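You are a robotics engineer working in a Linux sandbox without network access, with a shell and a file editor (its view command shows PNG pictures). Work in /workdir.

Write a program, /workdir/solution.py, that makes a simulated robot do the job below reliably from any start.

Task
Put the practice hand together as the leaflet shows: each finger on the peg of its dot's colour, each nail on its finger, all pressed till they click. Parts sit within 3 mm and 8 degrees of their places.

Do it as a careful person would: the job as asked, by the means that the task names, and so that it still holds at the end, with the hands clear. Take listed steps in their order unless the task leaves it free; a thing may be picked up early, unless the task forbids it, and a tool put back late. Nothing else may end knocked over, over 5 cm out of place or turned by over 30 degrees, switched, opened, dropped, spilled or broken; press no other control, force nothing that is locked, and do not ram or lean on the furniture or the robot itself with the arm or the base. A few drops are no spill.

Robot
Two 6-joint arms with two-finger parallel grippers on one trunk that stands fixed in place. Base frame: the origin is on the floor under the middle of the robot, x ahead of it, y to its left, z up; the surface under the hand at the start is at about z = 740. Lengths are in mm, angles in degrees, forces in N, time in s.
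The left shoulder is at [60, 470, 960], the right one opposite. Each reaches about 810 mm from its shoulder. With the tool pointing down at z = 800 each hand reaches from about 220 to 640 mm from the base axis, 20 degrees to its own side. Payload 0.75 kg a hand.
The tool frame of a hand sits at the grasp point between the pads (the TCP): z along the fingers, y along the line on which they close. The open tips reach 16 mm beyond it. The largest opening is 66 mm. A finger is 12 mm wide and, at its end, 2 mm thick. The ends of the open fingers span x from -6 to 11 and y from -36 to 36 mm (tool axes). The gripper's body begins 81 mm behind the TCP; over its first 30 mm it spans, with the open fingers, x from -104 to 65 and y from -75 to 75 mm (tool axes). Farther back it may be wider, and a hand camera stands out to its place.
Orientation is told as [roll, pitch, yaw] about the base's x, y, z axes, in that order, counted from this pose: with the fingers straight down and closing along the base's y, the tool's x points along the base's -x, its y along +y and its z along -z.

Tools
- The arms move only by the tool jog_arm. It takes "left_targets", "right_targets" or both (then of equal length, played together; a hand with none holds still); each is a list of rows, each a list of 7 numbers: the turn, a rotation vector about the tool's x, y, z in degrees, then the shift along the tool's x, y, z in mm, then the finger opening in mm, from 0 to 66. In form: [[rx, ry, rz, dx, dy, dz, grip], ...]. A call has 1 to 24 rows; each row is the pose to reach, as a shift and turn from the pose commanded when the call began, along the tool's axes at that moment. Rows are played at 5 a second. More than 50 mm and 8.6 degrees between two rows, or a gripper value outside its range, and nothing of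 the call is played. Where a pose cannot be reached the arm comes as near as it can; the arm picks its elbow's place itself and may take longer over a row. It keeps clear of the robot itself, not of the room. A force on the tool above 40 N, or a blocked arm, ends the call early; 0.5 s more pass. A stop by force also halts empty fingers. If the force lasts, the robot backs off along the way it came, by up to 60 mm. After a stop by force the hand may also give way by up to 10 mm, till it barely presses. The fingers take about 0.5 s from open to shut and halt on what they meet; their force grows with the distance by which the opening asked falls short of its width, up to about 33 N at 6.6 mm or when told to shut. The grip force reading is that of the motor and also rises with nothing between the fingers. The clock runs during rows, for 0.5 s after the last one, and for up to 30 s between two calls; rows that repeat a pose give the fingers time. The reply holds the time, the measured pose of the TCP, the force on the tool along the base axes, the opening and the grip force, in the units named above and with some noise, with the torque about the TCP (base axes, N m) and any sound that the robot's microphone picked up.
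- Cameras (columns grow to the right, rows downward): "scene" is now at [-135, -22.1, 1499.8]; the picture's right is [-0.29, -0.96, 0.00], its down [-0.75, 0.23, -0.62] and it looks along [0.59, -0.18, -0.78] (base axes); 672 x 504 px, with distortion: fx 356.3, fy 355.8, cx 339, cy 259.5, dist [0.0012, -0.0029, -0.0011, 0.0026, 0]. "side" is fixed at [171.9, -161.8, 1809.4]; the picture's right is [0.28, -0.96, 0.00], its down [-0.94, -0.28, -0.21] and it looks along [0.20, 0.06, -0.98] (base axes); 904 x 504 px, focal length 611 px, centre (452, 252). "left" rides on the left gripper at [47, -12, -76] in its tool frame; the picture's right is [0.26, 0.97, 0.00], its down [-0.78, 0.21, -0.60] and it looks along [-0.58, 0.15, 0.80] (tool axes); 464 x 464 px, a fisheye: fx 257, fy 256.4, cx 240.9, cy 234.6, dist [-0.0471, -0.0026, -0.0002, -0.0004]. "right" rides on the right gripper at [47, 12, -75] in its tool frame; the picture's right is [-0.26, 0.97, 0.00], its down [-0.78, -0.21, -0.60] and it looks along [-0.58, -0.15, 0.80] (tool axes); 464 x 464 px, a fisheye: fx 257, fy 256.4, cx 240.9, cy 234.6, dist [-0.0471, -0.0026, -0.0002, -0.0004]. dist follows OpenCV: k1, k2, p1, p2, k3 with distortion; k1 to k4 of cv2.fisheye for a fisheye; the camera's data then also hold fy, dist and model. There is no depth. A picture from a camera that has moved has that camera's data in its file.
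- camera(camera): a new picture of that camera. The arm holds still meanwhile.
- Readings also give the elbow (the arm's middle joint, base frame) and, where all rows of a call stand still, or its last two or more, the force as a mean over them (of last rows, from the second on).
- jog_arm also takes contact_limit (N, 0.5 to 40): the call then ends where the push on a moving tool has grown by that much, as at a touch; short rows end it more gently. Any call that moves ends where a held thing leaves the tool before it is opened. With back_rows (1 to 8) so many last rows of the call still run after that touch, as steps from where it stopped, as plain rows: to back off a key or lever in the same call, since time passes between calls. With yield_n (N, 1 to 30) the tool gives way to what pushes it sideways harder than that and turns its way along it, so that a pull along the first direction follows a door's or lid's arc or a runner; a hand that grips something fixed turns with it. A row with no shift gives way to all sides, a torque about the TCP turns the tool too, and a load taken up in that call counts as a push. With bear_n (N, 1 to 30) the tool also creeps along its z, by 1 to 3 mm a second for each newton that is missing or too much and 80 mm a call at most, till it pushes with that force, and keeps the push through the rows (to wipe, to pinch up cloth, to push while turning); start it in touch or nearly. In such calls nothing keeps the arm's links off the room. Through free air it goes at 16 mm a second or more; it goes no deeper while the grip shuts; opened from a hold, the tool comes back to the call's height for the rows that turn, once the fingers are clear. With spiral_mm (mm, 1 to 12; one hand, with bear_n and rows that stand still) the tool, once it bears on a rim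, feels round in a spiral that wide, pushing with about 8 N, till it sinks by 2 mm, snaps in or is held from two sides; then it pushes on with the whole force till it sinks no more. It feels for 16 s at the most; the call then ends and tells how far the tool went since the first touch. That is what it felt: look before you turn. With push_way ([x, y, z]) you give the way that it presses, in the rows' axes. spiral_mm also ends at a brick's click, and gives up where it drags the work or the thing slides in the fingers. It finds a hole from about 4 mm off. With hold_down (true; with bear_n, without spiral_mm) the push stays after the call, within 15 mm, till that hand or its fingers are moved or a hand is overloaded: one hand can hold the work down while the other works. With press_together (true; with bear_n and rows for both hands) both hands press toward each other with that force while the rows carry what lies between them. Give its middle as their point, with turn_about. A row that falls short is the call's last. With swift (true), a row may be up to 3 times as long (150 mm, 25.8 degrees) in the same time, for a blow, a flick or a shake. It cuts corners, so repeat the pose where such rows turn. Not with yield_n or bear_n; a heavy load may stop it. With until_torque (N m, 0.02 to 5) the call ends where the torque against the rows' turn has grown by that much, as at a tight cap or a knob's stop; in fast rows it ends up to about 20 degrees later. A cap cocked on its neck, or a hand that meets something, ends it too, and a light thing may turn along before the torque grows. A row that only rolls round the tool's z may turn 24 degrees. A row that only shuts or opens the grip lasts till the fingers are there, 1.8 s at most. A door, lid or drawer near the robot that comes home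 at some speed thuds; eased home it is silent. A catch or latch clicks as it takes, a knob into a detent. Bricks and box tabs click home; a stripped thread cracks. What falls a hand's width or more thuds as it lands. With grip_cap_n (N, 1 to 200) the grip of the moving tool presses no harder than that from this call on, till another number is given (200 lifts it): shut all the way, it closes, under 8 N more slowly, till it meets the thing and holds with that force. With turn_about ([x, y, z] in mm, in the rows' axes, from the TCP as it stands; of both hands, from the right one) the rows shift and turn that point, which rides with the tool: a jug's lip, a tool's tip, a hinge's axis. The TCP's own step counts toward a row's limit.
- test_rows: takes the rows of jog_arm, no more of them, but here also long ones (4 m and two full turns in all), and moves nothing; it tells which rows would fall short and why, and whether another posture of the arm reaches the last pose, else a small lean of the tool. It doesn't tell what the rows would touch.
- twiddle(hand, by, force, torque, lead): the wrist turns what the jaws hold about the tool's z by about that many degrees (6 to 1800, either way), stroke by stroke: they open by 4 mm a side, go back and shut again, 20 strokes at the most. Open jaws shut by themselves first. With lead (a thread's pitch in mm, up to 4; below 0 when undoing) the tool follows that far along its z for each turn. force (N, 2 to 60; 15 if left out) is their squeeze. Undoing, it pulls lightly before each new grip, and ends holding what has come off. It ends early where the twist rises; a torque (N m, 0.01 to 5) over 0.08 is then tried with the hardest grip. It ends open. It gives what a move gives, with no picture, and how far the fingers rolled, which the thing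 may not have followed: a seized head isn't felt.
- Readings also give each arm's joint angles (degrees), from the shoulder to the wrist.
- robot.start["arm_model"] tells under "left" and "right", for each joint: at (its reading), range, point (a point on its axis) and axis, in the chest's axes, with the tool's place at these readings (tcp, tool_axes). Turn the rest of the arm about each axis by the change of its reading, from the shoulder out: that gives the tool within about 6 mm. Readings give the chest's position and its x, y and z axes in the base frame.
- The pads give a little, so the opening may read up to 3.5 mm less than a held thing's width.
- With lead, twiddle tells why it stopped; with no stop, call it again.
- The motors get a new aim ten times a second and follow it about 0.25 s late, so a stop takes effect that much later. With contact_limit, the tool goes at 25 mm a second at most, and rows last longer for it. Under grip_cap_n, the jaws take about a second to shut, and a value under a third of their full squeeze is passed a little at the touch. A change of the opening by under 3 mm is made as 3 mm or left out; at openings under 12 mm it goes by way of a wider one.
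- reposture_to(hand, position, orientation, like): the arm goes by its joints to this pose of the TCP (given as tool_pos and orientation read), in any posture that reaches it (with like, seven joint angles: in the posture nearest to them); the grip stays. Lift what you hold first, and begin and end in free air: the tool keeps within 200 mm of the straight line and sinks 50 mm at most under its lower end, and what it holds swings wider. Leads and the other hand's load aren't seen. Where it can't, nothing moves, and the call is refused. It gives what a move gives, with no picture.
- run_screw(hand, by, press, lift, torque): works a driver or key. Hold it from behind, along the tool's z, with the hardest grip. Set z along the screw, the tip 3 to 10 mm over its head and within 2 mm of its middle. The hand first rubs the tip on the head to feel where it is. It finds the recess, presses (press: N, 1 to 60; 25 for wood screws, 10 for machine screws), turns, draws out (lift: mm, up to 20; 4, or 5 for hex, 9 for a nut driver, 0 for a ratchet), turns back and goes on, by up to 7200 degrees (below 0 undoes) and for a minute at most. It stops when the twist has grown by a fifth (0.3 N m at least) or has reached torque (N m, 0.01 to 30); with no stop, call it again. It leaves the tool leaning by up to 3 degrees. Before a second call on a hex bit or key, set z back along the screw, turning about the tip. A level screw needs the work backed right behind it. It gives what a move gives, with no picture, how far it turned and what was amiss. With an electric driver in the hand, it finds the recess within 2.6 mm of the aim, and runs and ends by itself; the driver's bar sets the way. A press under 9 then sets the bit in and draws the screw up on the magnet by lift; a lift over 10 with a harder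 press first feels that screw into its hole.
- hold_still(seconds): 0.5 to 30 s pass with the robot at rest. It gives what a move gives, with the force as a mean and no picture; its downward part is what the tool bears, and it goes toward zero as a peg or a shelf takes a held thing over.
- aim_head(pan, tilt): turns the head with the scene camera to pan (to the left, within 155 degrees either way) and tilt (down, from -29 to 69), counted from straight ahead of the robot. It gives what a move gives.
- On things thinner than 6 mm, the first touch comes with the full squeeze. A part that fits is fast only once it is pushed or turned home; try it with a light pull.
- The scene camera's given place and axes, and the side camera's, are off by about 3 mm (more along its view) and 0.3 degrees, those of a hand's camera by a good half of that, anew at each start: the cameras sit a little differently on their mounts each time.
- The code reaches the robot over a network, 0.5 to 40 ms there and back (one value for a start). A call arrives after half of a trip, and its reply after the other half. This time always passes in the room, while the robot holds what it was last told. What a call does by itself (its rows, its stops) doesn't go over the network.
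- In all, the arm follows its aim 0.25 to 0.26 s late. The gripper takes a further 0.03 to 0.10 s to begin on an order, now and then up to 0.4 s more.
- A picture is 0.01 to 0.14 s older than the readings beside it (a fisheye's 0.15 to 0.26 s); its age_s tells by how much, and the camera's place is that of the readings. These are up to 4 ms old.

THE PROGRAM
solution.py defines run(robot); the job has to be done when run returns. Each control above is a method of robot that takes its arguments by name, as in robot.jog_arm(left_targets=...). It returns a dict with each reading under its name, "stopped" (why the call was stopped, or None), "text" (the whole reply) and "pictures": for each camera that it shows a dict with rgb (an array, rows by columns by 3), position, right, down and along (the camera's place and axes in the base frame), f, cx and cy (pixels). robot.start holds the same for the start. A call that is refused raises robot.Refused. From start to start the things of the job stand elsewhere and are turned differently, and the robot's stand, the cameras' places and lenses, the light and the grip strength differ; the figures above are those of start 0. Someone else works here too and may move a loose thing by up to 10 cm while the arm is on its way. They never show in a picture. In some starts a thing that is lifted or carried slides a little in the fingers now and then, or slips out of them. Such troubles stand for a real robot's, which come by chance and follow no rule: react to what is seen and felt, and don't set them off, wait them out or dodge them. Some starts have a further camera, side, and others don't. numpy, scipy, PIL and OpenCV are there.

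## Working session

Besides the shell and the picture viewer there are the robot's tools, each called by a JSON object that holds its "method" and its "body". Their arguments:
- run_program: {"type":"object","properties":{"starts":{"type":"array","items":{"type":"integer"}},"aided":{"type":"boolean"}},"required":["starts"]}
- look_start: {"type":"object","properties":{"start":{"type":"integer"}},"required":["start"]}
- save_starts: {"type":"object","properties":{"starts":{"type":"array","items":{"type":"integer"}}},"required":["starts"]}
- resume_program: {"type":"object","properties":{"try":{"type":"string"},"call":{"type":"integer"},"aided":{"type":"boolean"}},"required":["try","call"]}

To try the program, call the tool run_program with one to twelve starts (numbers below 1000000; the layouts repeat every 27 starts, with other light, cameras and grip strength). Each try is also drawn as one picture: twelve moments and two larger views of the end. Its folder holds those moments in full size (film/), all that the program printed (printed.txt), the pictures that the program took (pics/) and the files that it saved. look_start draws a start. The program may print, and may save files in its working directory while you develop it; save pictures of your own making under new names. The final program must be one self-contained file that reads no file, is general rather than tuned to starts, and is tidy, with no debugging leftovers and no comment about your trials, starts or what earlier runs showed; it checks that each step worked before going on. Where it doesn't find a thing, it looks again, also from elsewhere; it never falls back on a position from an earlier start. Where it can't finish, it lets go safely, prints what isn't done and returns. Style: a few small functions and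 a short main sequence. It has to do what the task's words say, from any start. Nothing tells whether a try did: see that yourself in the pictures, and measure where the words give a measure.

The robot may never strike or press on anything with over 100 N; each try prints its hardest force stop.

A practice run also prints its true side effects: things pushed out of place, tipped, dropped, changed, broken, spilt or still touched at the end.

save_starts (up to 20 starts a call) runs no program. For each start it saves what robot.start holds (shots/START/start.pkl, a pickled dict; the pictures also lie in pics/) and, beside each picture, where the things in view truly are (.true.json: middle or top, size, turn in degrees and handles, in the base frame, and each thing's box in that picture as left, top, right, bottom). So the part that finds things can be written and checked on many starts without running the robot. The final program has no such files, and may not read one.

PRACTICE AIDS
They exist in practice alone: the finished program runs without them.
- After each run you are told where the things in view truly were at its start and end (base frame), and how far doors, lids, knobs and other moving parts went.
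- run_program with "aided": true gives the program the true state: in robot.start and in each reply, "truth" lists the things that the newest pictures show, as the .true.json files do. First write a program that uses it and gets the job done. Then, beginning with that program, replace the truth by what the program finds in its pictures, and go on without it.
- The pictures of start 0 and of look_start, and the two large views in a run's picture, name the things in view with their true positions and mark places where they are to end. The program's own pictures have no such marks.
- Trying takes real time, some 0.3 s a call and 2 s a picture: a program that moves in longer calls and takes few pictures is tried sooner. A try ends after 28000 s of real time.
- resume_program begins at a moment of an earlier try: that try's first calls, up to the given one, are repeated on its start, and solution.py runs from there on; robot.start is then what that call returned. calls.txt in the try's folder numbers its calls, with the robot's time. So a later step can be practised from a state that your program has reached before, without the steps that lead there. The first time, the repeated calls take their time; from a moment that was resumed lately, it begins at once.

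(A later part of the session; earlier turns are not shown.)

```bash
cd /workdir && cat c_arm.py d_find.py e_bench.py
```

```text
# ------------------------------------------------------------------ moving

class Link:
    """The robot's controls. It counts the parts heard to click in, less those heard to come loose."""

    def __init__(self, robot):
        self.robot, self.start, self.clicks = robot, robot.start, 0

    def call(self, control, **arguments):
        try:
            reply = getattr(self.robot, control)(**arguments)
        except self.robot.Refused as refusal:
            raise Trouble("refused: %s" % refusal)
        sounds = " ".join(line for line in reply["text"].splitlines() if line.startswith("heard"))
        self.clicks += sounds.count("snap") - sounds.count("pop")
        return reply

    def picture(self, camera):
        return View(self.call("camera", camera=camera)["pictures"][camera])


class Arm:
    """One arm: its kinematics, the errors of its joint readings and the slack of its joints."""

    JOINTS = [0, 1, 3, 4, 5, 6]
    STIFFNESS = np.array([260, 260, 315, 85, 85, 85]) * 1000 * np.radians(1) ** 2

    def __init__(self, link, name):
        self.link, self.name = link, name
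        start, model = link.start, link.start["arm_model"][name]
        chest = frame(start["chest axes"], start["chest position"])
        self.zero = np.array(model["at"])[self.JOINTS]
        self.limits = np.array(model["range"])[self.JOINTS].T
        self.points = place(chest, model["point"])[self.JOINTS]
        self.axes = unit(np.array(model["axis"])[self.JOINTS] @ chest[:3, :3].T)
        self.home = chest @ frame(model["tool_axes"], model["tcp"])
        self.shoulder = self.points[1]
        self.read(start)
        self.aim, self.grip = self.q, 66.0
        self.mount = inv(self.forward(self.q)) @ View(start["pictures"][name]).pose
        self.offset, self.trim, self.slack = np.zeros(6), np.zeros(6), np.array([.13, .1, .03, .13, .2, .13])
        self.hold, self.calibrated = None, False
        self.relax()

    def forward(self, q, slopes=False):
        pose, points, axes = np.eye(4), [], []
        for point, axis, angle in zip(self.points, self.axes, q - self.zero):
            points.append(place(pose, point))
            axes.append(pose[:3, :3] @ axis)
            turn = twist(*point, *axis * angle)
            turn[:3, 3] = place(turn, -point)
            pose = pose @ turn
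        pose = pose @ self.home
        if slopes:
            return pose, np.c_[np.radians(np.cross(axes, pose[:3, 3] - points)), axes].T
        return pose

    def solve(self, goal, q=None):
        """Joint angles for a pose; without a first guess, those of the elbow-up posture."""
        if q is None:
            wrist = place(goal, (0, 0, -200)) - self.shoulder
            bearing = np.degrees(np.arctan2(wrist[1], wrist[0])) * self.axes[0, 2]
            q = np.array([bearing, 20, 80, 0, 80, wrap(bearing - heading(goal @ DOWN) * self.axes[0, 2])])
        scale = np.array([1, 1, 1, 3.5, 3.5, 3.5])
        for _ in range(40):
            pose, slope = self.forward(q, True)
            error = np.r_[goal[:3, 3] - pose[:3, 3], untwist(goal @ inv(pose))[3:]] * scale
            if norm(error) < 1e-3:
                break
            slope = slope * scale[:, None]
            step = np.linalg.solve(slope.T @ slope + 1e-3 * np.eye(6), slope.T @ error)
            q = q + step * min(1, 20 / np.abs(step).max())
        return q

    def read(self, reply):
        self.reply = reply
        pose = twist(*reply[self.name + "_tool_pos"])
        pose[:3, :3] = Rotation.from_euler("xyz", reply[self.name + "_orientation"], degrees=True).as_matrix()
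        self.q = self.solve(pose @ DOWN, np.array(reply[self.name + "_joint angles"])[self.JOINTS])
        self.width = reply[self.name + "_gripper_width"]
        self.force = np.array(reply[self.name + "_force"])

    @property
    def pose(self):
        return self.forward(self.q + self.offset)

    def play(self, aims, rest=1):
        """Send the motors through these joint angles, the tool going straight from one to the next."""
        path, last = [], self.aim
        for aim in aims:
            a, b = self.forward(last)[:3, 3], self.forward(aim)[:3, 3]
            turn = max(norm(self.forward(q, True)[1][3:] @ (aim - last)) for q in np.linspace(last, aim, 3))
            count = int(max(norm(b - a) / 46, turn / 8)) + 1
            for share in np.arange(1, count + 1) / count:
                path.append(self.forward(last + (aim - last) * share))
                path[-1][:3, 3] = a + (b - a) * share
            last = aim
        path += path[-1:] * rest
        for first in range(0, len(path), 24):
            poses, origin = path[first:first + 24], inv(self.forward(self.aim))
            if not self.jog([np.roll(untwist(origin @ pose), 3) for pose in poses]):
                return False
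            self.aim = self.solve(poses[-1], self.q)
        return True

    def jog(self, rows, **options):
        """Play rows; whether they ran to their end."""
        targets = [[*map(float, row), float(self.grip)] for row in rows]
        self.read(self.link.call("jog_arm", **{self.name + "_targets": targets}, **options))
        if self.reply["stopped"]:
            self.aim = self.q
        if self.hold is not None and self.width < 3:
            self.hold = None
            raise Slip(self.pose[:2, 3])
        return not self.reply["stopped"]

    def stretch(self, pose):
        return norm(pose[..., :3, 3] - 200 * pose[..., :3, 2] - self.shoulder, axis=-1)

    def reaches(self, pose, stretch=585):
        """Whether a pose lies comfortably inside the arm's range."""
        if not 200 < self.stretch(pose) < stretch:
            return False
        q = self.solve(pose)
        return (norm(untwist(inv(pose) @ self.forward(q))) < .1 and q[4] > 20 and abs(q[3]) < 70
                and (np.abs(q - self.limits) > (5, 3, 5, 10, 10, 15)).all() and (q == q.clip(*self.limits)).all())

    def drawn_in(self, pose):
        """A pose, brought nearer to the shoulder if it is out of reach."""
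        out = place(pose, (0, 0, -200)) - self.shoulder
        excess = max(0, norm(out[:2]) - np.sqrt(585 ** 2 - out[2] ** 2))
        return twist(*-unit(out[:2]) * excess) @ pose

    def joints_for(self, goal):
        near = norm(untwist(inv(self.pose) @ goal)[3:]) < 20 and norm(self.pose[:3, 3] - goal[:3, 3]) < 100
        q = self.solve(goal, self.q + self.offset if near else None)
        if norm(untwist(inv(goal) @ self.forward(q))) > .1 or q[2] < 8:
            raise Trouble("a pose is out of reach")
        return q - self.offset

    def bearing(self, q, force):
        """The turn of each motor's aim that adds an upward force at the tool."""
        return self.forward(q, True)[1][2] * force / self.STIFFNESS

    def lead(self, q, way=0):
        """How far the motors have to aim beyond the joints to bear the arm, and to move each joint a given way."""
        sag = self.bearing(q, 10.6) * (1, 1, 1, .3, .3, .3)
        return sag + self.trim + way * (self.slack + .62 * np.abs(sag))

    def move(self, goal, pace=99.0, last=1.0, via=(), touching=False):
        """Go straight to a pose, taking up the joints' slack first; pace and last step in degrees a row."""
        stations = [self.q] + [self.joints_for(pose) for pose in via]
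        start, q = stations[-1], self.joints_for(goal)
        way = np.clip((q - start) / .1, -1, 1)
        aims = [station + self.lead(station) for station in stations[1:] for _ in range(2)]
        aims += list(np.linspace(aims[-1] if via else self.aim, start + self.lead(start, way), 4 if pace < 2 else 2)[1:])
        total = left = np.abs(q - start).max() + 1e-6
        while left > 0:
            left = max(0, left - min(pace, max(last, .45 * left)))
            station = q - (q - start) * left / total
            aims.append(station + self.lead(station, way))
        if not self.play(aims):
            raise Trouble("the %s arm met something" % self.name)
        short = np.clip(q - self.q, -.5, .5) * (np.abs(q - start) > .1) * (last < 1 and not touching)
        self.trim = np.clip(self.trim + .2 * short, -1, 1)
        self.slack = np.clip(self.slack + .15 * way * short, -.2, .5)

    def creep(self, goal, within=.5):
        """Move slowly, again and again, till the jaws' tips are where they should be; how far off they stay."""
        for left in range(7, -1, -1):
            miss = norm((place(self.pose, (0, 0, TIP_Z)) - place(goal, (0, 0, TIP_Z))) * (1, 1, .6))
            if not left or miss < within * (1 + (left < 4)) and norm(untwist(inv(goal) @ self.pose)[3:]) < 1:
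                return miss
            self.move(goal, .6, .12)

    def press(self, forces):
        """Push straight down, harder and harder, till something clicks."""
        start, clicks = self.aim, self.link.clicks
        for force in forces:
            steady = self.play([start + self.bearing(self.q, less - force) for less in (3, 0)], 2)
            if self.link.clicks > clicks or not steady:
                break
        self.play([self.q + self.lead(self.q)])

    def feel(self):
        """Bear down lightly and feel round for a hole."""
        if self.jog(np.zeros((3, 6)), bear_n=7, spiral_mm=3):
            self.relax()

    def relax(self):
        """Aim the motors at where the arm is."""
        aim = self.q + self.lead(self.q)
        pose = self.forward(aim) @ DOWN
        turn = Rotation.from_matrix(pose[:3, :3]).as_euler("xyz", degrees=True)
        self.read(self.link.call("reposture_to", hand=self.name, position=pose[:3, 3].tolist(),
                                 orientation=turn.tolist(), like=list(self.reply[self.name + "_joint angles"])))
        self.aim = aim

    def rise(self, height):
        self.move(twist(z=height) @ self.pose, .6, .2, touching=True)

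    def open(self, width):
        self.grip = width
        if not self.jog(np.zeros((4, 6))):
            raise Trouble("the jaws met something")

    def look(self):
        view = self.link.picture(self.name)
        view.pose = self.pose @ self.mount
        view.hiding = moved(jaw_shape(self.width), self.pose)
        return view


# ----------------------------------------------------------------- finding

STEP = 2.0
GRID = np.stack(np.meshgrid(np.arange(120, 860, STEP), np.arange(-900, 480, STEP), indexing="ij"), -1)


def cells(points):
    index = np.rint((points[..., :2] - GRID[0, 0]) / STEP).astype(int).clip(0, np.subtract(GRID.shape[:2], 1))
    return index[..., 0], index[..., 1]


def relief(shape):
    """The height of a shape's top, all over the table."""
    heights = np.full(GRID.shape[:2], TABLE, np.float32)
    for z, k in sorted((z, k) for k, piece in enumerate(shape) for z in np.unique(piece.corners[:, 2].round())):
        upper = shape[k].corners[shape[k].corners[:, 2] > z - 2.5]
        cv2.fillConvexPoly(heights, cv2.convexHull(np.column_stack(cells(upper)[::-1]).astype(np.int32)), max(z, TABLE))
    return heights


def grown(heights, margin):
    return cv2.dilate(heights, cv2.getStructuringElement(cv2.MORPH_ELLIPSE, (2 * round(margin / STEP) + 1,) * 2))


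def clearance(heights, points):
    """How far some points stay above a relief; there is no room at the platform that the robot stands on."""
    at_platform = (points[..., 0] < 190) & (np.abs(points[..., 2] - 807) < 45)
    return np.where(at_platform, -99, points[..., 2] - heights[cells(points)]).min(-1)


def seen_at(name):
    """The height at which a loose part is sought."""
    return 9 if name in FINGERS else 4


def flatten(view, heights):
    """A picture laid out on the grid."""
    points = place(inv(view.pose), np.dstack([GRID, heights]))
    pixels = view.project(points)
    return view.look_up(pixels) * view.in_sight(points, pixels)[..., None]


def coloured_like(name, flat):
    """Where a flat picture has a part's colour."""
    (red, green, blue), light = flat.transpose(2, 0, 1), flat.mean(2)
    if name in FINGERS:
        return (red - blue > .22 * light + 6) & (green > blue)
    distances = {other: norm(flat / (light[..., None] + 1) - colour, axis=2) for other, colour in COLOURS.items()}
    nearest = distances[name] <= np.min(list(distances.values()), 0)
    if name == "white":
        return nearest & (light > 1.15 * cv2.medianBlur(light.clip(0, 255).astype(np.uint8), 25).clip(90))
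    return nearest & (light > 20)


def oblongs(mask, length, width, share):
    """The places where a mask fills a share of an oblong of this size, the clearest first."""
    square = at_height(np.array(list(itertools.product(np.arange(-30, 31) * STEP, repeat=2))), 0)
    scores = []
    for turn in range(0, 180, 6):
        out = (np.abs(place(twist(rz=-turn), square)[:, :2]) - (length / 2, width / 2)).max(1).reshape(61, 61)
        inner, ring = out < 0, (out > 2) & (out < 8)
        scores.append(cv2.filter2D(mask.astype(np.float32), -1, inner / inner.sum() - ring / ring.sum()))
    best, found = np.max(scores, 0), []
    for i, j in sorted(np.argwhere((best == grown(best, 10)) & (best > share)), key=lambda cell: -best[tuple(cell)]):
        spot = twist(*GRID[i, j], rz=6 * np.argmax([score[i, j] for score in scores]))
        if not any((np.abs((inv(other) @ spot)[:2, 3]) < (length * .6, width * .7)).all() for other in found):
            found.append(spot)
    return found


def rectangle(light, depth, width):
    """Where a map best steps up into a rectangle on all four sides: the step, and the pose."""
    best = (-np.inf, None)
    a, b = round(depth / STEP / 2), round(width / STEP / 2)
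    for turn in range(-60, 61, 3):
        warp = cv2.getRotationMatrix2D(np.array(light.shape[::-1]) / 2, -turn, 1) + [[0, 0, 0], [0, 0, 150]]
        turned = cv2.warpAffine(light, warp, (light.shape[1], light.shape[0] + 300), borderMode=cv2.BORDER_REPLICATE)
        bands = (cv2.blur(turned, (2 * b - 5, 3)), a, 0), (cv2.blur(turned, (3, 2 * a - 5)), b, 1)
        steps = np.min([np.roll(band, side * (half - 3), axis) - np.roll(band, side * (half + 3), axis)
                        for band, half, axis in bands for side in (1, -1)], 0)
        _, step, _, cell = cv2.minMaxLoc(steps)
        if step > best[0]:
            cell = cv2.invertAffineTransform(warp) @ (*cell, 1)
            best = step, twist(*GRID[0, 0] + cell[::-1] * STEP, TABLE, rz=turn)
    return best


def leaflet_foot(light):
    """The middle of the standing leaflet's front edge; x points behind it."""
    mask = cv2.morphologyEx(((light > 1.3) & (GRID[..., 0] > 450)).astype(np.uint8), cv2.MORPH_CLOSE, np.ones((3, 3)))
    for border in sorted(cv2.findContours(mask, cv2.RETR_EXTERNAL, cv2.CHAIN_APPROX_NONE)[0], key=cv2.contourArea)[::-1]:
        patch = GRID[border[:, 0, 1], border[:, 0, 0]]
        left, right = (patch[(patch @ (-1.5, side)).argmax()] for side in (1, -1))
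        if 350 < norm(left - right) < 480:
            return twist(*(left + right) / 2, TABLE, rz=np.degrees(np.arctan2(*(left - right) * (-1, 1))))
    return None


# --------------------------------------------------------------- the bench

CRUISE = TABLE + 85


class Bench:
    """The two arms, and what is known of the things on the table."""

    def __init__(self, robot):
        self.link = Link(robot)
        self.right, self.left = Arm(self.link, "right"), Arm(self.link, "left")
        self.base = self.holder = self.rack = self.leaflet = self.overview = None
        self.loose, self.last_seen, self.mounted = [], {}, {}
        self.attempt, self.random = 0, np.random.default_rng(0)
        for arm in (self.right, self.left):
            view = arm.look()
            view.hiding = []
            tool, share = view.fit(jaw_shape(arm.width, -GREY), arm.pose, (2, 2, 2, .1, .1, .1), (14, 10, 6, 3, 2))
            if share > .5:
                arm.mount = inv(tool) @ view.pose

    def chance(self):
        """A little noise for choices, so that one that has failed is not made again and again."""
        return self.random.uniform(0, .4 * self.attempt)

    def survey(self):
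        """Find everything roughly with the head's camera, the arms out of its way."""
        self.park(self.left)
        self.park(self.right)
        for pan, tilt in ((-15, 52), (-30, 46), (0, 58), (-22, 54)):
            self.link.call("aim_head", pan=pan, tilt=tilt)
            view = self.link.picture("scene")
            flat = flatten(view, relief([]) + 9)
            flat /= np.median(flat[60:240, 200:550].mean(2))
            self.leaflet = leaflet_foot(flat.mean(2))
            flat[(self.depth_behind_leaflet(GRID) > 0) | (GRID[..., 0] < 180)] = 1
            plate = rectangle(-np.clip(flat.mean(2), .4, .9), 250, 250)[1]
            base, share = view.fit(self.hand(), plate @ twist(z=PLATE), (6, 6, .1, .1, .1, 3), (3, 2, 2))
            flat[grown(relief(moved(BASE, base)), 4) > TABLE] = 1
            contrast, strip = rectangle(np.clip(2 * flat.max(2) - flat.min(2), .6, 1.6), 52, 210)
            if share > .6 and contrast > .12:
                self.base, self.holder, self.overview = level(base), strip @ twist(z=29), view
                self.loose = self.spots_like("ring", view)
                return
        raise Trouble("the hand's base or the nail holder is not to be seen")

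    def depth_behind_leaflet(self, points):
        if self.leaflet is None:
            return np.full(points.shape[:-1], -np.inf)
        local = (points[..., :2] - self.leaflet[:2, 3]) @ self.leaflet[:2, :2]
        return np.where(np.abs(local[..., 1]) < 300 + local[..., 0].clip(0), local[..., 0], -np.inf)

    def hand(self):
        """The shape of the base with the parts that are on it by now."""
        return BASE + [piece for name, pose in self.mounted.items()
                       for piece in moved(SHAPES[name], pose, 1 + (name in NAILS))]

    def seat(self, name):
        """Where a part belongs; a nail's place follows its finger, which has some play on its peg."""
        if name in FINGERS:
            return self.base @ SEATS[name]
        finger = NAILS[name][0]
        return self.base @ self.mounted.get(finger, SEATS[finger]) @ seat_on_finger(name)

    def nail_holder(self, rack):
        return holder_shape([None if name in self.mounted or name in self.last_seen else name for name in rack])

    def standing(self):
        return moved(self.hand(), level(self.base)) + moved(self.nail_holder(self.rack or NAILS), self.holder)

    def room(self, but=(np.inf, np.inf)):
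        """The relief of all that is on the table, but for the finger that lies at a given point."""
        fingers = [Piece([place(spot, oblong(47, 12, 19, 8))]) for spot in self.loose if norm(spot[:2, 3] - but) > 22]
        leaflet = TABLE + np.clip(2.75 * (self.depth_behind_leaflet(GRID) + 15), 0, 290)
        return np.maximum(relief(self.standing() + fingers), leaflet)

    def spots_like(self, name, view):
        """Where a picture shows something of a part's colour and size, the clearest first."""
        floor = cv2.medianBlur(relief(self.standing()), 5)
        heights = floor + seen_at(name)
        mask = coloured_like(name, flatten(view, heights)) & (self.depth_behind_leaflet(GRID) < 0)
        if name in FINGERS:
            mask[mask] = ~view.covers(self.standing()[1:], np.dstack([GRID, heights])[mask], 6)
        spots = oblongs(mask, *np.ptp(corners_of(SHAPES[name]), axis=0)[:2], .25 if name in FINGERS else .12)
        return [twist(z=floor[cells(spot[:2, 3])]) @ spot for spot in spots]

    def aloft(self, arm, pose):
        """A pose near this one where the hand has room to turn, whatever it holds."""
        pose = twist(z=max(0, CRUISE - pose[2, 3])) @ pose
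        if pose[2, 3] < 900:
            pose[0, 3] = max(pose[0, 3], 262)
        depth = self.depth_behind_leaflet(pose[:3, 3])
        if depth > -80:
            pose[:3, 3] -= self.leaflet[:3, 0] * (depth + 80)
        return arm.drawn_in(pose)

    def travel(self, arm, goal):
        ends = [(pose, self.aloft(arm, pose)) for pose in (arm.pose, goal)]
        arm.move(goal, last=2, via=[above for pose, above in ends if norm(above - pose) > 3])

    def park(self, arm):
        spot = twist(230, arm.shoulder[1] * 1.55, 1040) @ DOWN
        if norm(arm.pose[:3, 3] - spot[:3, 3]) > 40:
            self.travel(arm, spot)

    def use(self, arm):
        """Get an arm ready for work, the other one out of its way."""
        self.park(self.left if arm is self.right else self.right)
        if not arm.calibrated:
            self.calibrate(arm)
        return arm

    def lookout(self, arm, target, height=120, swing=0, back=80):
        """A pose in reach from which the hand camera sees a point on the table."""
        spot = target[:2] - twist(rz=swing)[:2, :2] @ unit(target[:2] - arm.shoulder[:2]) * back
        spot = self.aloft(arm, twist(*spot, TABLE + height) @ DOWN)[:3, 3]
        return twist(*spot, rz=np.degrees(np.arctan2(*(target[:2] - spot[:2])[::-1]))) @ DOWN

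    def look_at(self, spot, *stance):
        arm = self.use(self.right if norm(spot - self.right.shoulder[:2]) < 680 else self.left)
        arm.grip = 66
        self.travel(arm, self.lookout(arm, spot, *stance))
        return arm.look()

    def calibrate(self, arm):
        """Find the errors of an arm's joint readings by looking at the base from several sides."""
        seen, prior = [], np.r_[np.zeros(6), self.base[:2, 3], heading(self.base)]

        def base_of(x):
            return twist(*x[6:8], TABLE + PLATE, rz=x[8])

        def misfit(x):
            misses = [untwist(inv(base_of(x)) @ arm.forward(q + x[:6]) @ arm.mount @ base) for q, base in seen]
            return np.r_[(x - prior) / (1, 1, 1, 4, 4, 4, 4, 4, 1), np.ravel(misses / np.repeat([.5, .15], 3))]

        x = prior
        for height, swing, lean in ((130, -25, twist()), (90, 15, twist(rz=15)), (90, -80, twist(rz=-15)),
                                    (90, -25, twist(ry=12))):
            self.travel(arm, arm.drawn_in(self.lookout(arm, self.base[:3, 3], height, swing, 65) @ lean))
            view = arm.look()
            guess = view.search(self.hand(), base_of(x), 12 if seen else 39, (-8, -4, 0, 4, 8), 3)
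            found, share = view.fit(self.hand(), guess, (10, 10, 10, 4, 4, 6), (14, 10, 8, 5, 3, 2, 2))
            if share < .65:
                raise Trouble("the base is not where it was")
            seen.append((arm.q, inv(view.pose) @ found))
            best = least_squares(misfit, x, loss="soft_l1")
            x = best.x
            arm.offset = x[:6]
        if np.abs(best.fun[9:]).max() > 8:
            raise Trouble("the views of the base do not agree")
        arm.calibrated, self.base = True, base_of(x)
```

```bash
cd /workdir && cat f_look.py g_take.py
```

```text
# ------------------------------------------------------- looking for the parts

SWEEP = [np.array((x, y)) for x in (330, 180, 480, 620) for y in range(280, -760, -130)]


def middle_of(name, pose):
    return place(pose, corners_of(SHAPES[name]).mean(0))[:2]


def settled(pose):
    """A fitted pose, made level and set on the table or the plate if it is nearly so."""
    floor = TABLE + PLATE * (pose[2, 3] > TABLE + PLATE / 2)
    return level(twist(z=floor - pose[2, 3]) @ pose) if tilt(pose) < 6 and abs(floor - pose[2, 3]) < 4 else pose


def read_dot(bench, view, spot):
    """The name and pose of the finger that lies face up at a spot, or None twice."""
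    found = [(45, None, None)]
    for name, turn in itertools.product((name for name in FINGERS if name not in bench.mounted), (0, 180)):
        pose, share = view.fit(SHAPES[name], spot @ twist(rz=turn) @ lying(name), (6, 6, 2, .3, .3, 8), (8, 6, 4, 2, 2))
        if share > .72 and view.shows(FINGERS[name][4], place(pose, DOT)):
            found.append((view.agreement(SHAPES[name], pose).sum(), name, level(pose)))
    return max(found, key=first)[1:]


def weigh(view, name, rest, guess):
    """Fit a part that lies in a given way: how well that agrees with the picture, the way, and the spot."""
    shape = moved(loose_shape(name), rest)
    doubt = (6, 6, 4, 12, 5, 8) if name in FINGERS else (5, 5, 2, 3, 3, 12)
    spot = view.fit(shape, guess, doubt, (8, 6, 4, 2, 2))[0]
    return (view.agreement(shape, spot) - .3).sum(), rest, spot


def weigh_all(view, name, spot):
    """Fit a part at a spot in all the ways that it can lie; the higher it stands, the nearer it is to the camera."""
    ray = view.pose[:3, 3] - spot[:3, 3]
    heights = [place(rest, corners_of(SHAPES[name]).mean(0))[2] - seen_at(name) for rest in rests(name)]
    return [weigh(view, name, rest, twist(*ray[:2] * height / ray[2]) @ spot @ twist(rz=turn))
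            for rest, height in zip(rests(name), heights) for turn in (0, 180)]


def examine(bench, name, fits, swing):
    """Take a second look at a fallen part from another side; its pose, or None if it is not the part."""
    view = bench.look_at(max(fits, key=first)[2][:2, 3], 85, swing + (45 if swing < 30 else -45), 40)
    with contextlib.suppress(Trouble):
        find_hand(bench, view, 8)
    if name in FINGERS:
        view.hiding += bench.standing()[1:]
    found = []
    for before, rest, spot in fits:
        score, _, spot = weigh(view, name, rest, spot)
        on_a_corner = abs(np.sin(np.radians(2 * bank(spot @ rest)))) * (name in FINGERS)
        found.append(((before + score) * (1 - on_a_corner / 4), settled(spot) @ rest))
    score, pose = max(found, key=first)
    if name in NAILS:
        return pose if score > 20 else None
    return pose if score > 40 and (tilt(pose) > 25 or view.shows(FINGERS[name][4], place(pose, DOT))) else None


def likely_spots(bench, name):
    """Where to look for a part first: where it was last, then at what the head's camera saw."""
    spots = [spot[:2, 3] for spot in bench.spots_like(name, bench.overview)[:8]]
    if name in bench.last_seen:
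        last = bench.last_seen[name]
        spots = sorted(spots, key=lambda spot: norm(spot - last))
        return spots if spots and norm(spots[0] - last) < 40 else [last] + spots
    return sorted(spots, key=lambda spot: any(norm(spot - other) < 25 for other in bench.last_seen.values()))


def scan(bench, name, targets, swing):
    """Look at some spots from close by till a part is found, however it lies; its pose, or None."""
    done = []
    while targets and len(done) < 50:
        target, *targets = targets
        if any(norm(target - spot) < 15 for spot in done) or bench.depth_behind_leaflet(target) > 20:
            continue
        done.append(target)
        view = bench.look_at(target, 120, swing)
        if name in FINGERS:
            view.hiding += bench.standing()[1:]
        for spot in sorted(bench.spots_like(name, view), key=lambda spot: norm(spot[:2, 3] - target))[:8]:
            away = norm(spot[:2, 3] - target)
            if away > 170:
                break
            found, pose = read_dot(bench, view, spot) if name in FINGERS else (None, None)
            if found is None:
                fits = weigh_all(view, name, spot)
                if max(fits, key=first)[0] < (8 if name in FINGERS else 5):
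                    continue
                if away > 35:
                    targets.insert(len(targets) * (name in FINGERS), spot[:2, 3])
                else:
                    found, pose = name, examine(bench, name, fits, swing)
            if pose is not None:
                bench.last_seen[found] = middle_of(found, pose)
                done.append(bench.last_seen[found])
                if found == name:
                    return pose
    return None


def locate(bench, name):
    """Find a loose part: at the likely spots, there again from other sides, then all over the table."""
    spots = likely_spots(bench, name)
    for targets, swing in ((spots, 0), (spots[:2], 65), (spots[:2], -65), (SWEEP, 0)):
        pose = scan(bench, name, targets, swing + (0, -25, 25)[bench.attempt % 3])
        if pose is not None:
            return pose
    raise Trouble("it is not to be seen")


def refit(view, name, pose, span):
    """Correct a loose part's pose from a close view; it keeps its attitude unless another fits much better."""
    attitude = inv(level(pose)) @ pose
    shape = moved(loose_shape(name), attitude)
    kept, share = view.fit(shape, view.search(shape, level(pose), span, (-4, 0, 4)), (5, 5, 2, .3, .3, 5))
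    tilted, tilted_share = view.fit(shape, kept, (5, 5, 8, 4, 8, 5), (10, 6, 4, 3, 2, 2))
    if max(share, tilted_share) < (.55 if name in FINGERS else .45):
        raise Trouble("it is not where it was")
    return (tilted if name in FINGERS and tilted_share > share + .15 else level(kept)) @ attitude


def find_holder(bench, view, span=0):
    """Correct the holder's pose from a close view, and learn the order of the nails on it."""
    holder, rack = bench.holder, bench.rack
    if span:
        holder = view.search(holder_shape(())[:1], holder, span, (-4, 0, 4), 2)
    if rack is None:
        seen = [view.colours(place(holder @ post, NAIL_TOP)) for post in POSTS]
        mismatch, rack = min((sum(colours[name] for colours, name in zip(seen, rack)), rack)
                             for rack in itertools.permutations(NAILS))
        if mismatch > 1.1:
            raise Trouble("the nails do not show on the holder")
    shape = bench.nail_holder(rack)
    holder, share = view.fit(shape, view.search(shape, holder, 4, (-2, 0, 2), 1), (5, 5, 4 if span else 1, .3, .3, 3))
    if share < .6:
        raise Trouble("the nail holder is not where it was")
    bench.holder, bench.rack = level(holder), rack


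def find_hand(bench, view, span=0):
    """Correct the base's pose from a close view."""
    hand, base = bench.hand(), bench.base
    if span:
        base = view.fit(hand, view.search(hand, base, span, (-3, 0, 3), 2), (5, 5, 4, .3, .3, 3), (8, 6, 4, 3))[0]
    base, share = view.fit(hand, level(base), (2, 2, 2, .2, .2, .6))
    if share < .6:
        raise Trouble("the base is not where it was")
    bench.base = base


def find_play(bench, view, finger):
    """Note how far a finger is turned on its peg."""
    peg = twist(-ROOT_TO_PEG)
    pose, share = view.fit(moved(SHAPES[finger], inv(peg)), bench.base @ bench.mounted[finger] @ peg,
                           (.3, .3, .1, .1, .1, 1.5), (6, 4, 3, 2))
    if share > .55:
        slot = place(inv(bench.seat(finger) @ peg) @ pose, (ROOT_TO_PEG + TIP_TO_SLOT - FINGERS[finger][0], 0, 0))
        bench.mounted[finger] = SEATS[finger] @ peg @ twist(rz=np.degrees(slot[1] / slot[0])) @ inv(peg)


# ------------------------------------------------------------ taking the parts

def grip_at(along, height, turn=0, pitch=0, roll=0):
    """The tool's pose in a part's frame, the tips of the jaws at a given place."""
    return twist(along, 0, height, rz=turn) @ twist(ry=pitch) @ twist(rx=roll) @ twist(PAD_X, 0, TIP_Z) @ DOWN


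# cost; the tool in the part's frame, before and after the jaws have squared the part; the jaws' opening
Grip = collections.namedtuple("Grip", "cost open shut opening")
FITTING = {**dict.fromkeys(FINGERS, Grip(0, grip_at(-28, 2.8), grip_at(-28, 2.8), 30)),
           **dict.fromkeys(NAILS, Grip(0, grip_at(-1, -1), grip_at(-1, -1), 28))}
SPOTS = np.array([twist(x, y, rz=turn) for x in range(260, 590, 20) for y in range(-740, 300, 20)
                  for turn in range(0, 360, 30)])


def is_ready(bench, name, pose):
    """Whether the right hand can take a part that lies so in the grip that it is fitted with."""
    grip, tool = FITTING[name], pose @ FITTING[name].open
    room = clearance(bench.room(middle_of(name, pose)), place(tool, gripper_points(grip.opening)))
    return abs(bank(pose)) < 9 and tilt(pose) < 32 and room > 0 and bench.right.reaches(tool)


def holds_on(name, pose):
    """Where a part can be held: cost, the point, the jaws' turn and skew, how far they reach past it, the width."""
    skews = (0, 15, -15, 30, -30)
    if name in FINGERS:
        length = FINGERS[name][0]
        return [(cost, place(pose, (along, 0, 7.8)), turn, skew, 5, 20) for turn in (0, 180) for skew in skews
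                for cost, along in ((0, -.45 * length), (.5, -15), (.6, 22 - length))]
    point, leaning = place(pose, (-5, 0, 1)) + .7 * UP, 15 < abs(bank(pose)) < 165
    return ([(1, point, turn, 0, depth, 27.3) for turn in (90, -90) for depth in (5, 3.3)]
            + [(10 * leaning, point, turn, skew, 3.5, 17) for turn in (0, 180) for skew in skews])


def grips_on(bench, name, pose):
    """The grips on a loose part that have room; the straighter and deeper, the cheaper."""
    room, grips = bench.room(middle_of(name, pose)) + (.7 if name in FINGERS else 0), []
    ways = itertools.product(holds_on(name, pose), (0, 15, -15, 30, -30, -41, 45), (0, 8, -8, 16, -16), (10, 5))
    for (cost, point, turn, skew, depth, width), pitch, roll, play in ways:
        opening, anchor = width + play + abs(skew) / 4, twist(*point, rz=heading(pose))
        tool, shut = (anchor @ grip_at(0, 0, turn + k * skew, pitch, roll) @ twist(z=depth) for k in (1, 0))
        lift = twist(z=max(0, -clearance(room, place(tool, gripper_points(opening)))))
        bite = TIP_Z - (inv(lift @ tool) @ anchor)[2, 3]
        if name in FINGERS:
            askew = (bank(pose) - (-roll if turn else roll) + 45) % 90 - 45
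            shut = anchor @ twist(rx=askew) @ inv(anchor) @ shut
        if bite > 1.5:
            cost += abs(pitch) / 25 + abs(roll) / 8 + abs(skew) / 15 + (play < 10) * 2.5 + max(0, 4 - bite) / 2
            grips.append(Grip(cost + bench.chance(), inv(pose) @ lift @ tool, inv(pose) @ lift @ shut, opening))
    return grips


def better_lies(name, pose):
    """Ways to let go of a part so that it comes to lie face up, or nearer to that, with their costs."""
    now, rolls = abs(bank(pose)), (20, 42, 112, 132) if name in FINGERS else (45, 70, 80, 90)
    return [(0, lying(name, 0, -9 * (name in NAILS))), (8 + now / 12, lying(name, bank(pose))),
            *((roll / 12, lying(name, side * roll)) for roll in rolls for side in (1, -1) if roll < now - 22)]


def good_spots(bench, name, pose, room):
    """Free level places where the right hand can take a part well, those nearest to its pose first."""
    spots, grip, rest = SPOTS.copy(), FITTING[name], rests(name)[0]
    spots = spots[bench.right.stretch(twist(z=TABLE) @ spots @ rest @ grip.open) < 560]
    spots[:, 2, 3] = room[cells(spots[:, :2, 3])]
    spine = cells(place(spots, [(x * np.ptp(corners_of(SHAPES[name])[:, 0]), 0, 0) for x in (-.45, -.2, 0, .2, .45)]))
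    even = (grown(room, 22)[spine].max(1) + grown(-room, 16)[spine].max(1) < 1) & (spots[:, 2, 3] < TABLE + PLATE + 4)
    spots = spots[even]
    spots = spots[clearance(grown(room, 10), place(spots @ rest @ grip.open, gripper_points(grip.opening))) > 0]
    turns = np.degrees(np.arctan2(spots[:, 1, 0], spots[:, 0, 0]))
    distance = norm(np.c_[spots[:, :2, 3] - middle_of(name, pose), wrap(turns - heading(pose)) / 2], axis=1)
    return spots[np.argsort(distance + 10 * (spots[:, 2, 3] - TABLE))]


def plan_relay(bench, name, pose, grips, arms):
    """The arm and the grip with which a part is best laid down anew, and the tool's pose for letting go."""
    room = bench.room(middle_of(name, pose))
    spots, roomy, plans = good_spots(bench, name, pose, room), grown(room, 6), []
    for grip, (cost, lie) in itertools.product(grips, better_lies(name, pose)):
        drop = max(0, .7 - place(lie @ grip.shut, gripper_points(grip.opening - 5))[:, 2].min())
        if drop < 6:
            plans.append((grip.cost + cost + drop / 2, grip, twist(z=drop) @ lie @ grip.shut))
    for (_, grip, release), arm in itertools.product(sorted(plans, key=first), arms):
        near = spots[arm.stretch(spots @ release) < 580]
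        if len(near) and (arm.hold is not None or arm.reaches(pose @ grip.open)):
            near = near[clearance(roomy, place(near @ release, gripper_points(grip.opening - 5))) > 0]
            for spot in (near[k] for k in np.unique(np.geomspace(1, 2000, 50).astype(int)) - 1 if k < len(near)):
                if arm.reaches(spot @ release) and bench.right.reaches(spot @ rests(name)[0] @ FITTING[name].open):
                    return arm, grip, spot, spot @ release
    raise Trouble("no hand can bring it to a better place")


def take_hold(arm, pose, grip, lifts, sink=0):
    """Go down the last bit, shut the jaws on a part and lift it gently."""
    if arm.creep(twist(z=sink / 2) @ pose @ grip.open, .7) > 2.5:
        raise Trouble("the jaws do not get round it")
    if sink:
        arm.move(twist(z=-sink) @ pose @ grip.open, .3, .15, touching=True)
    arm.open(0)
    if not 4 < arm.width < grip.opening - 3:
        raise Trouble("the jaws missed it")
    arm.hold, start = inv(grip.shut) @ grip.open @ inv(arm.pose) @ pose, arm.pose
    for height in lifts:
        arm.move(twist(z=height) @ start, .4, .2)


def pick_up(bench, arm, name, pose, grip):
    """Close in on a loose part by sight and take it; for a flat nail the jaws go down till they touch."""
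    bench.use(arm).grip = grip.opening
    bench.travel(arm, arm.drawn_in(pose @ grip.open @ twist(z=-45)))
    for back, span in ((35, 15), (18, 4)):
        arm.move(pose @ grip.open @ twist(z=-back), last=.3)
        pose = refit(arm.look(), name, pose, span)
    tips, part = place(pose @ grip.open, gripper_points(grip.opening)), place(pose, corners_of(loose_shape(name)))
    take_hold(arm, pose, grip, (10,), 2.5 * (name in NAILS and tips[:, 2].min() < part[:, 2].min() + 1.5))
    bench.loose = [spot for spot in bench.loose if norm(spot[:2, 3] - middle_of(name, pose)) > 22]


def put_down(bench, name, arm, grip, spot, release):
    """Let go of a part; if the jaws lean sideways, the upper one rolls it on as they leave."""
    bench.travel(bench.use(arm), twist(z=25) @ release)
    arm.creep(twist(z=5) @ release, 1)
    arm.move(release, .4, .2, touching=True)
    arm.hold, bench.last_seen[name] = None, spot[:2, 3]
    arm.open(arm.width + 8)
    aside = twist(*-20 * release[2, 1] * release[:2, 1]) @ arm.pose
    arm.move(aside, .6, .3, touching=True)
    arm.move(arm.drawn_in(aside @ twist(z=-30)), 1, .5)


def take_from_holder(bench, name):
    """Take a nail off its post; whether it was there."""
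    arm, grip = bench.use(bench.right), FITTING[name]
    arm.grip = grip.opening
    bench.travel(arm, arm.drawn_in(twist(z=35) @ bench.holder @ grip.open))
    find_holder(bench, arm.look(), 16)
    post = POSTS[bench.rack.index(name)]
    for height in (22, 9):
        arm.move(twist(z=height) @ bench.holder @ post @ grip.open, last=.3)
        view = arm.look()
        find_holder(bench, view)
        nail = bench.holder @ post
        if not view.shows(name, place(nail, NAIL_TOP)) or view.agreement(SHAPES[name], nail).mean() < .15:
            bench.last_seen.setdefault(name, nail[:2, 3])
            return False
    take_hold(arm, nail, grip, (4, 9, 16))
    return True


def fetch(bench, name):
    """Take a part in the right hand; one that lies awkwardly is first laid down better."""
    by_holder = name not in bench.last_seen or norm(bench.last_seen[name] - bench.holder[:2, 3]) < 100
    if name in NAILS and by_holder and take_from_holder(bench, name):
        return
    for _ in range(6):
        pose = locate(bench, name)
        if is_ready(bench, name, pose):
            return pick_up(bench, bench.right, name, pose, FITTING[name])
        arm, grip, spot, release = plan_relay(bench, name, pose, grips_on(bench, name, pose), (bench.right, bench.left))
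        pick_up(bench, arm, name, pose, grip)
        put_down(bench, name, arm, grip, spot, release)
    raise Trouble("it does not come to lie well")


def empty_hands(bench, name):
    """Lay a part that is still held on a free bit of the table."""
    for arm in (bench.right, bench.left):
        if arm.hold is not None:
            grip = Grip(0, inv(arm.hold), inv(arm.hold), arm.width + 11)
            put_down(bench, name, *plan_relay(bench, name, arm.pose @ arm.hold, [grip], [arm]))
```

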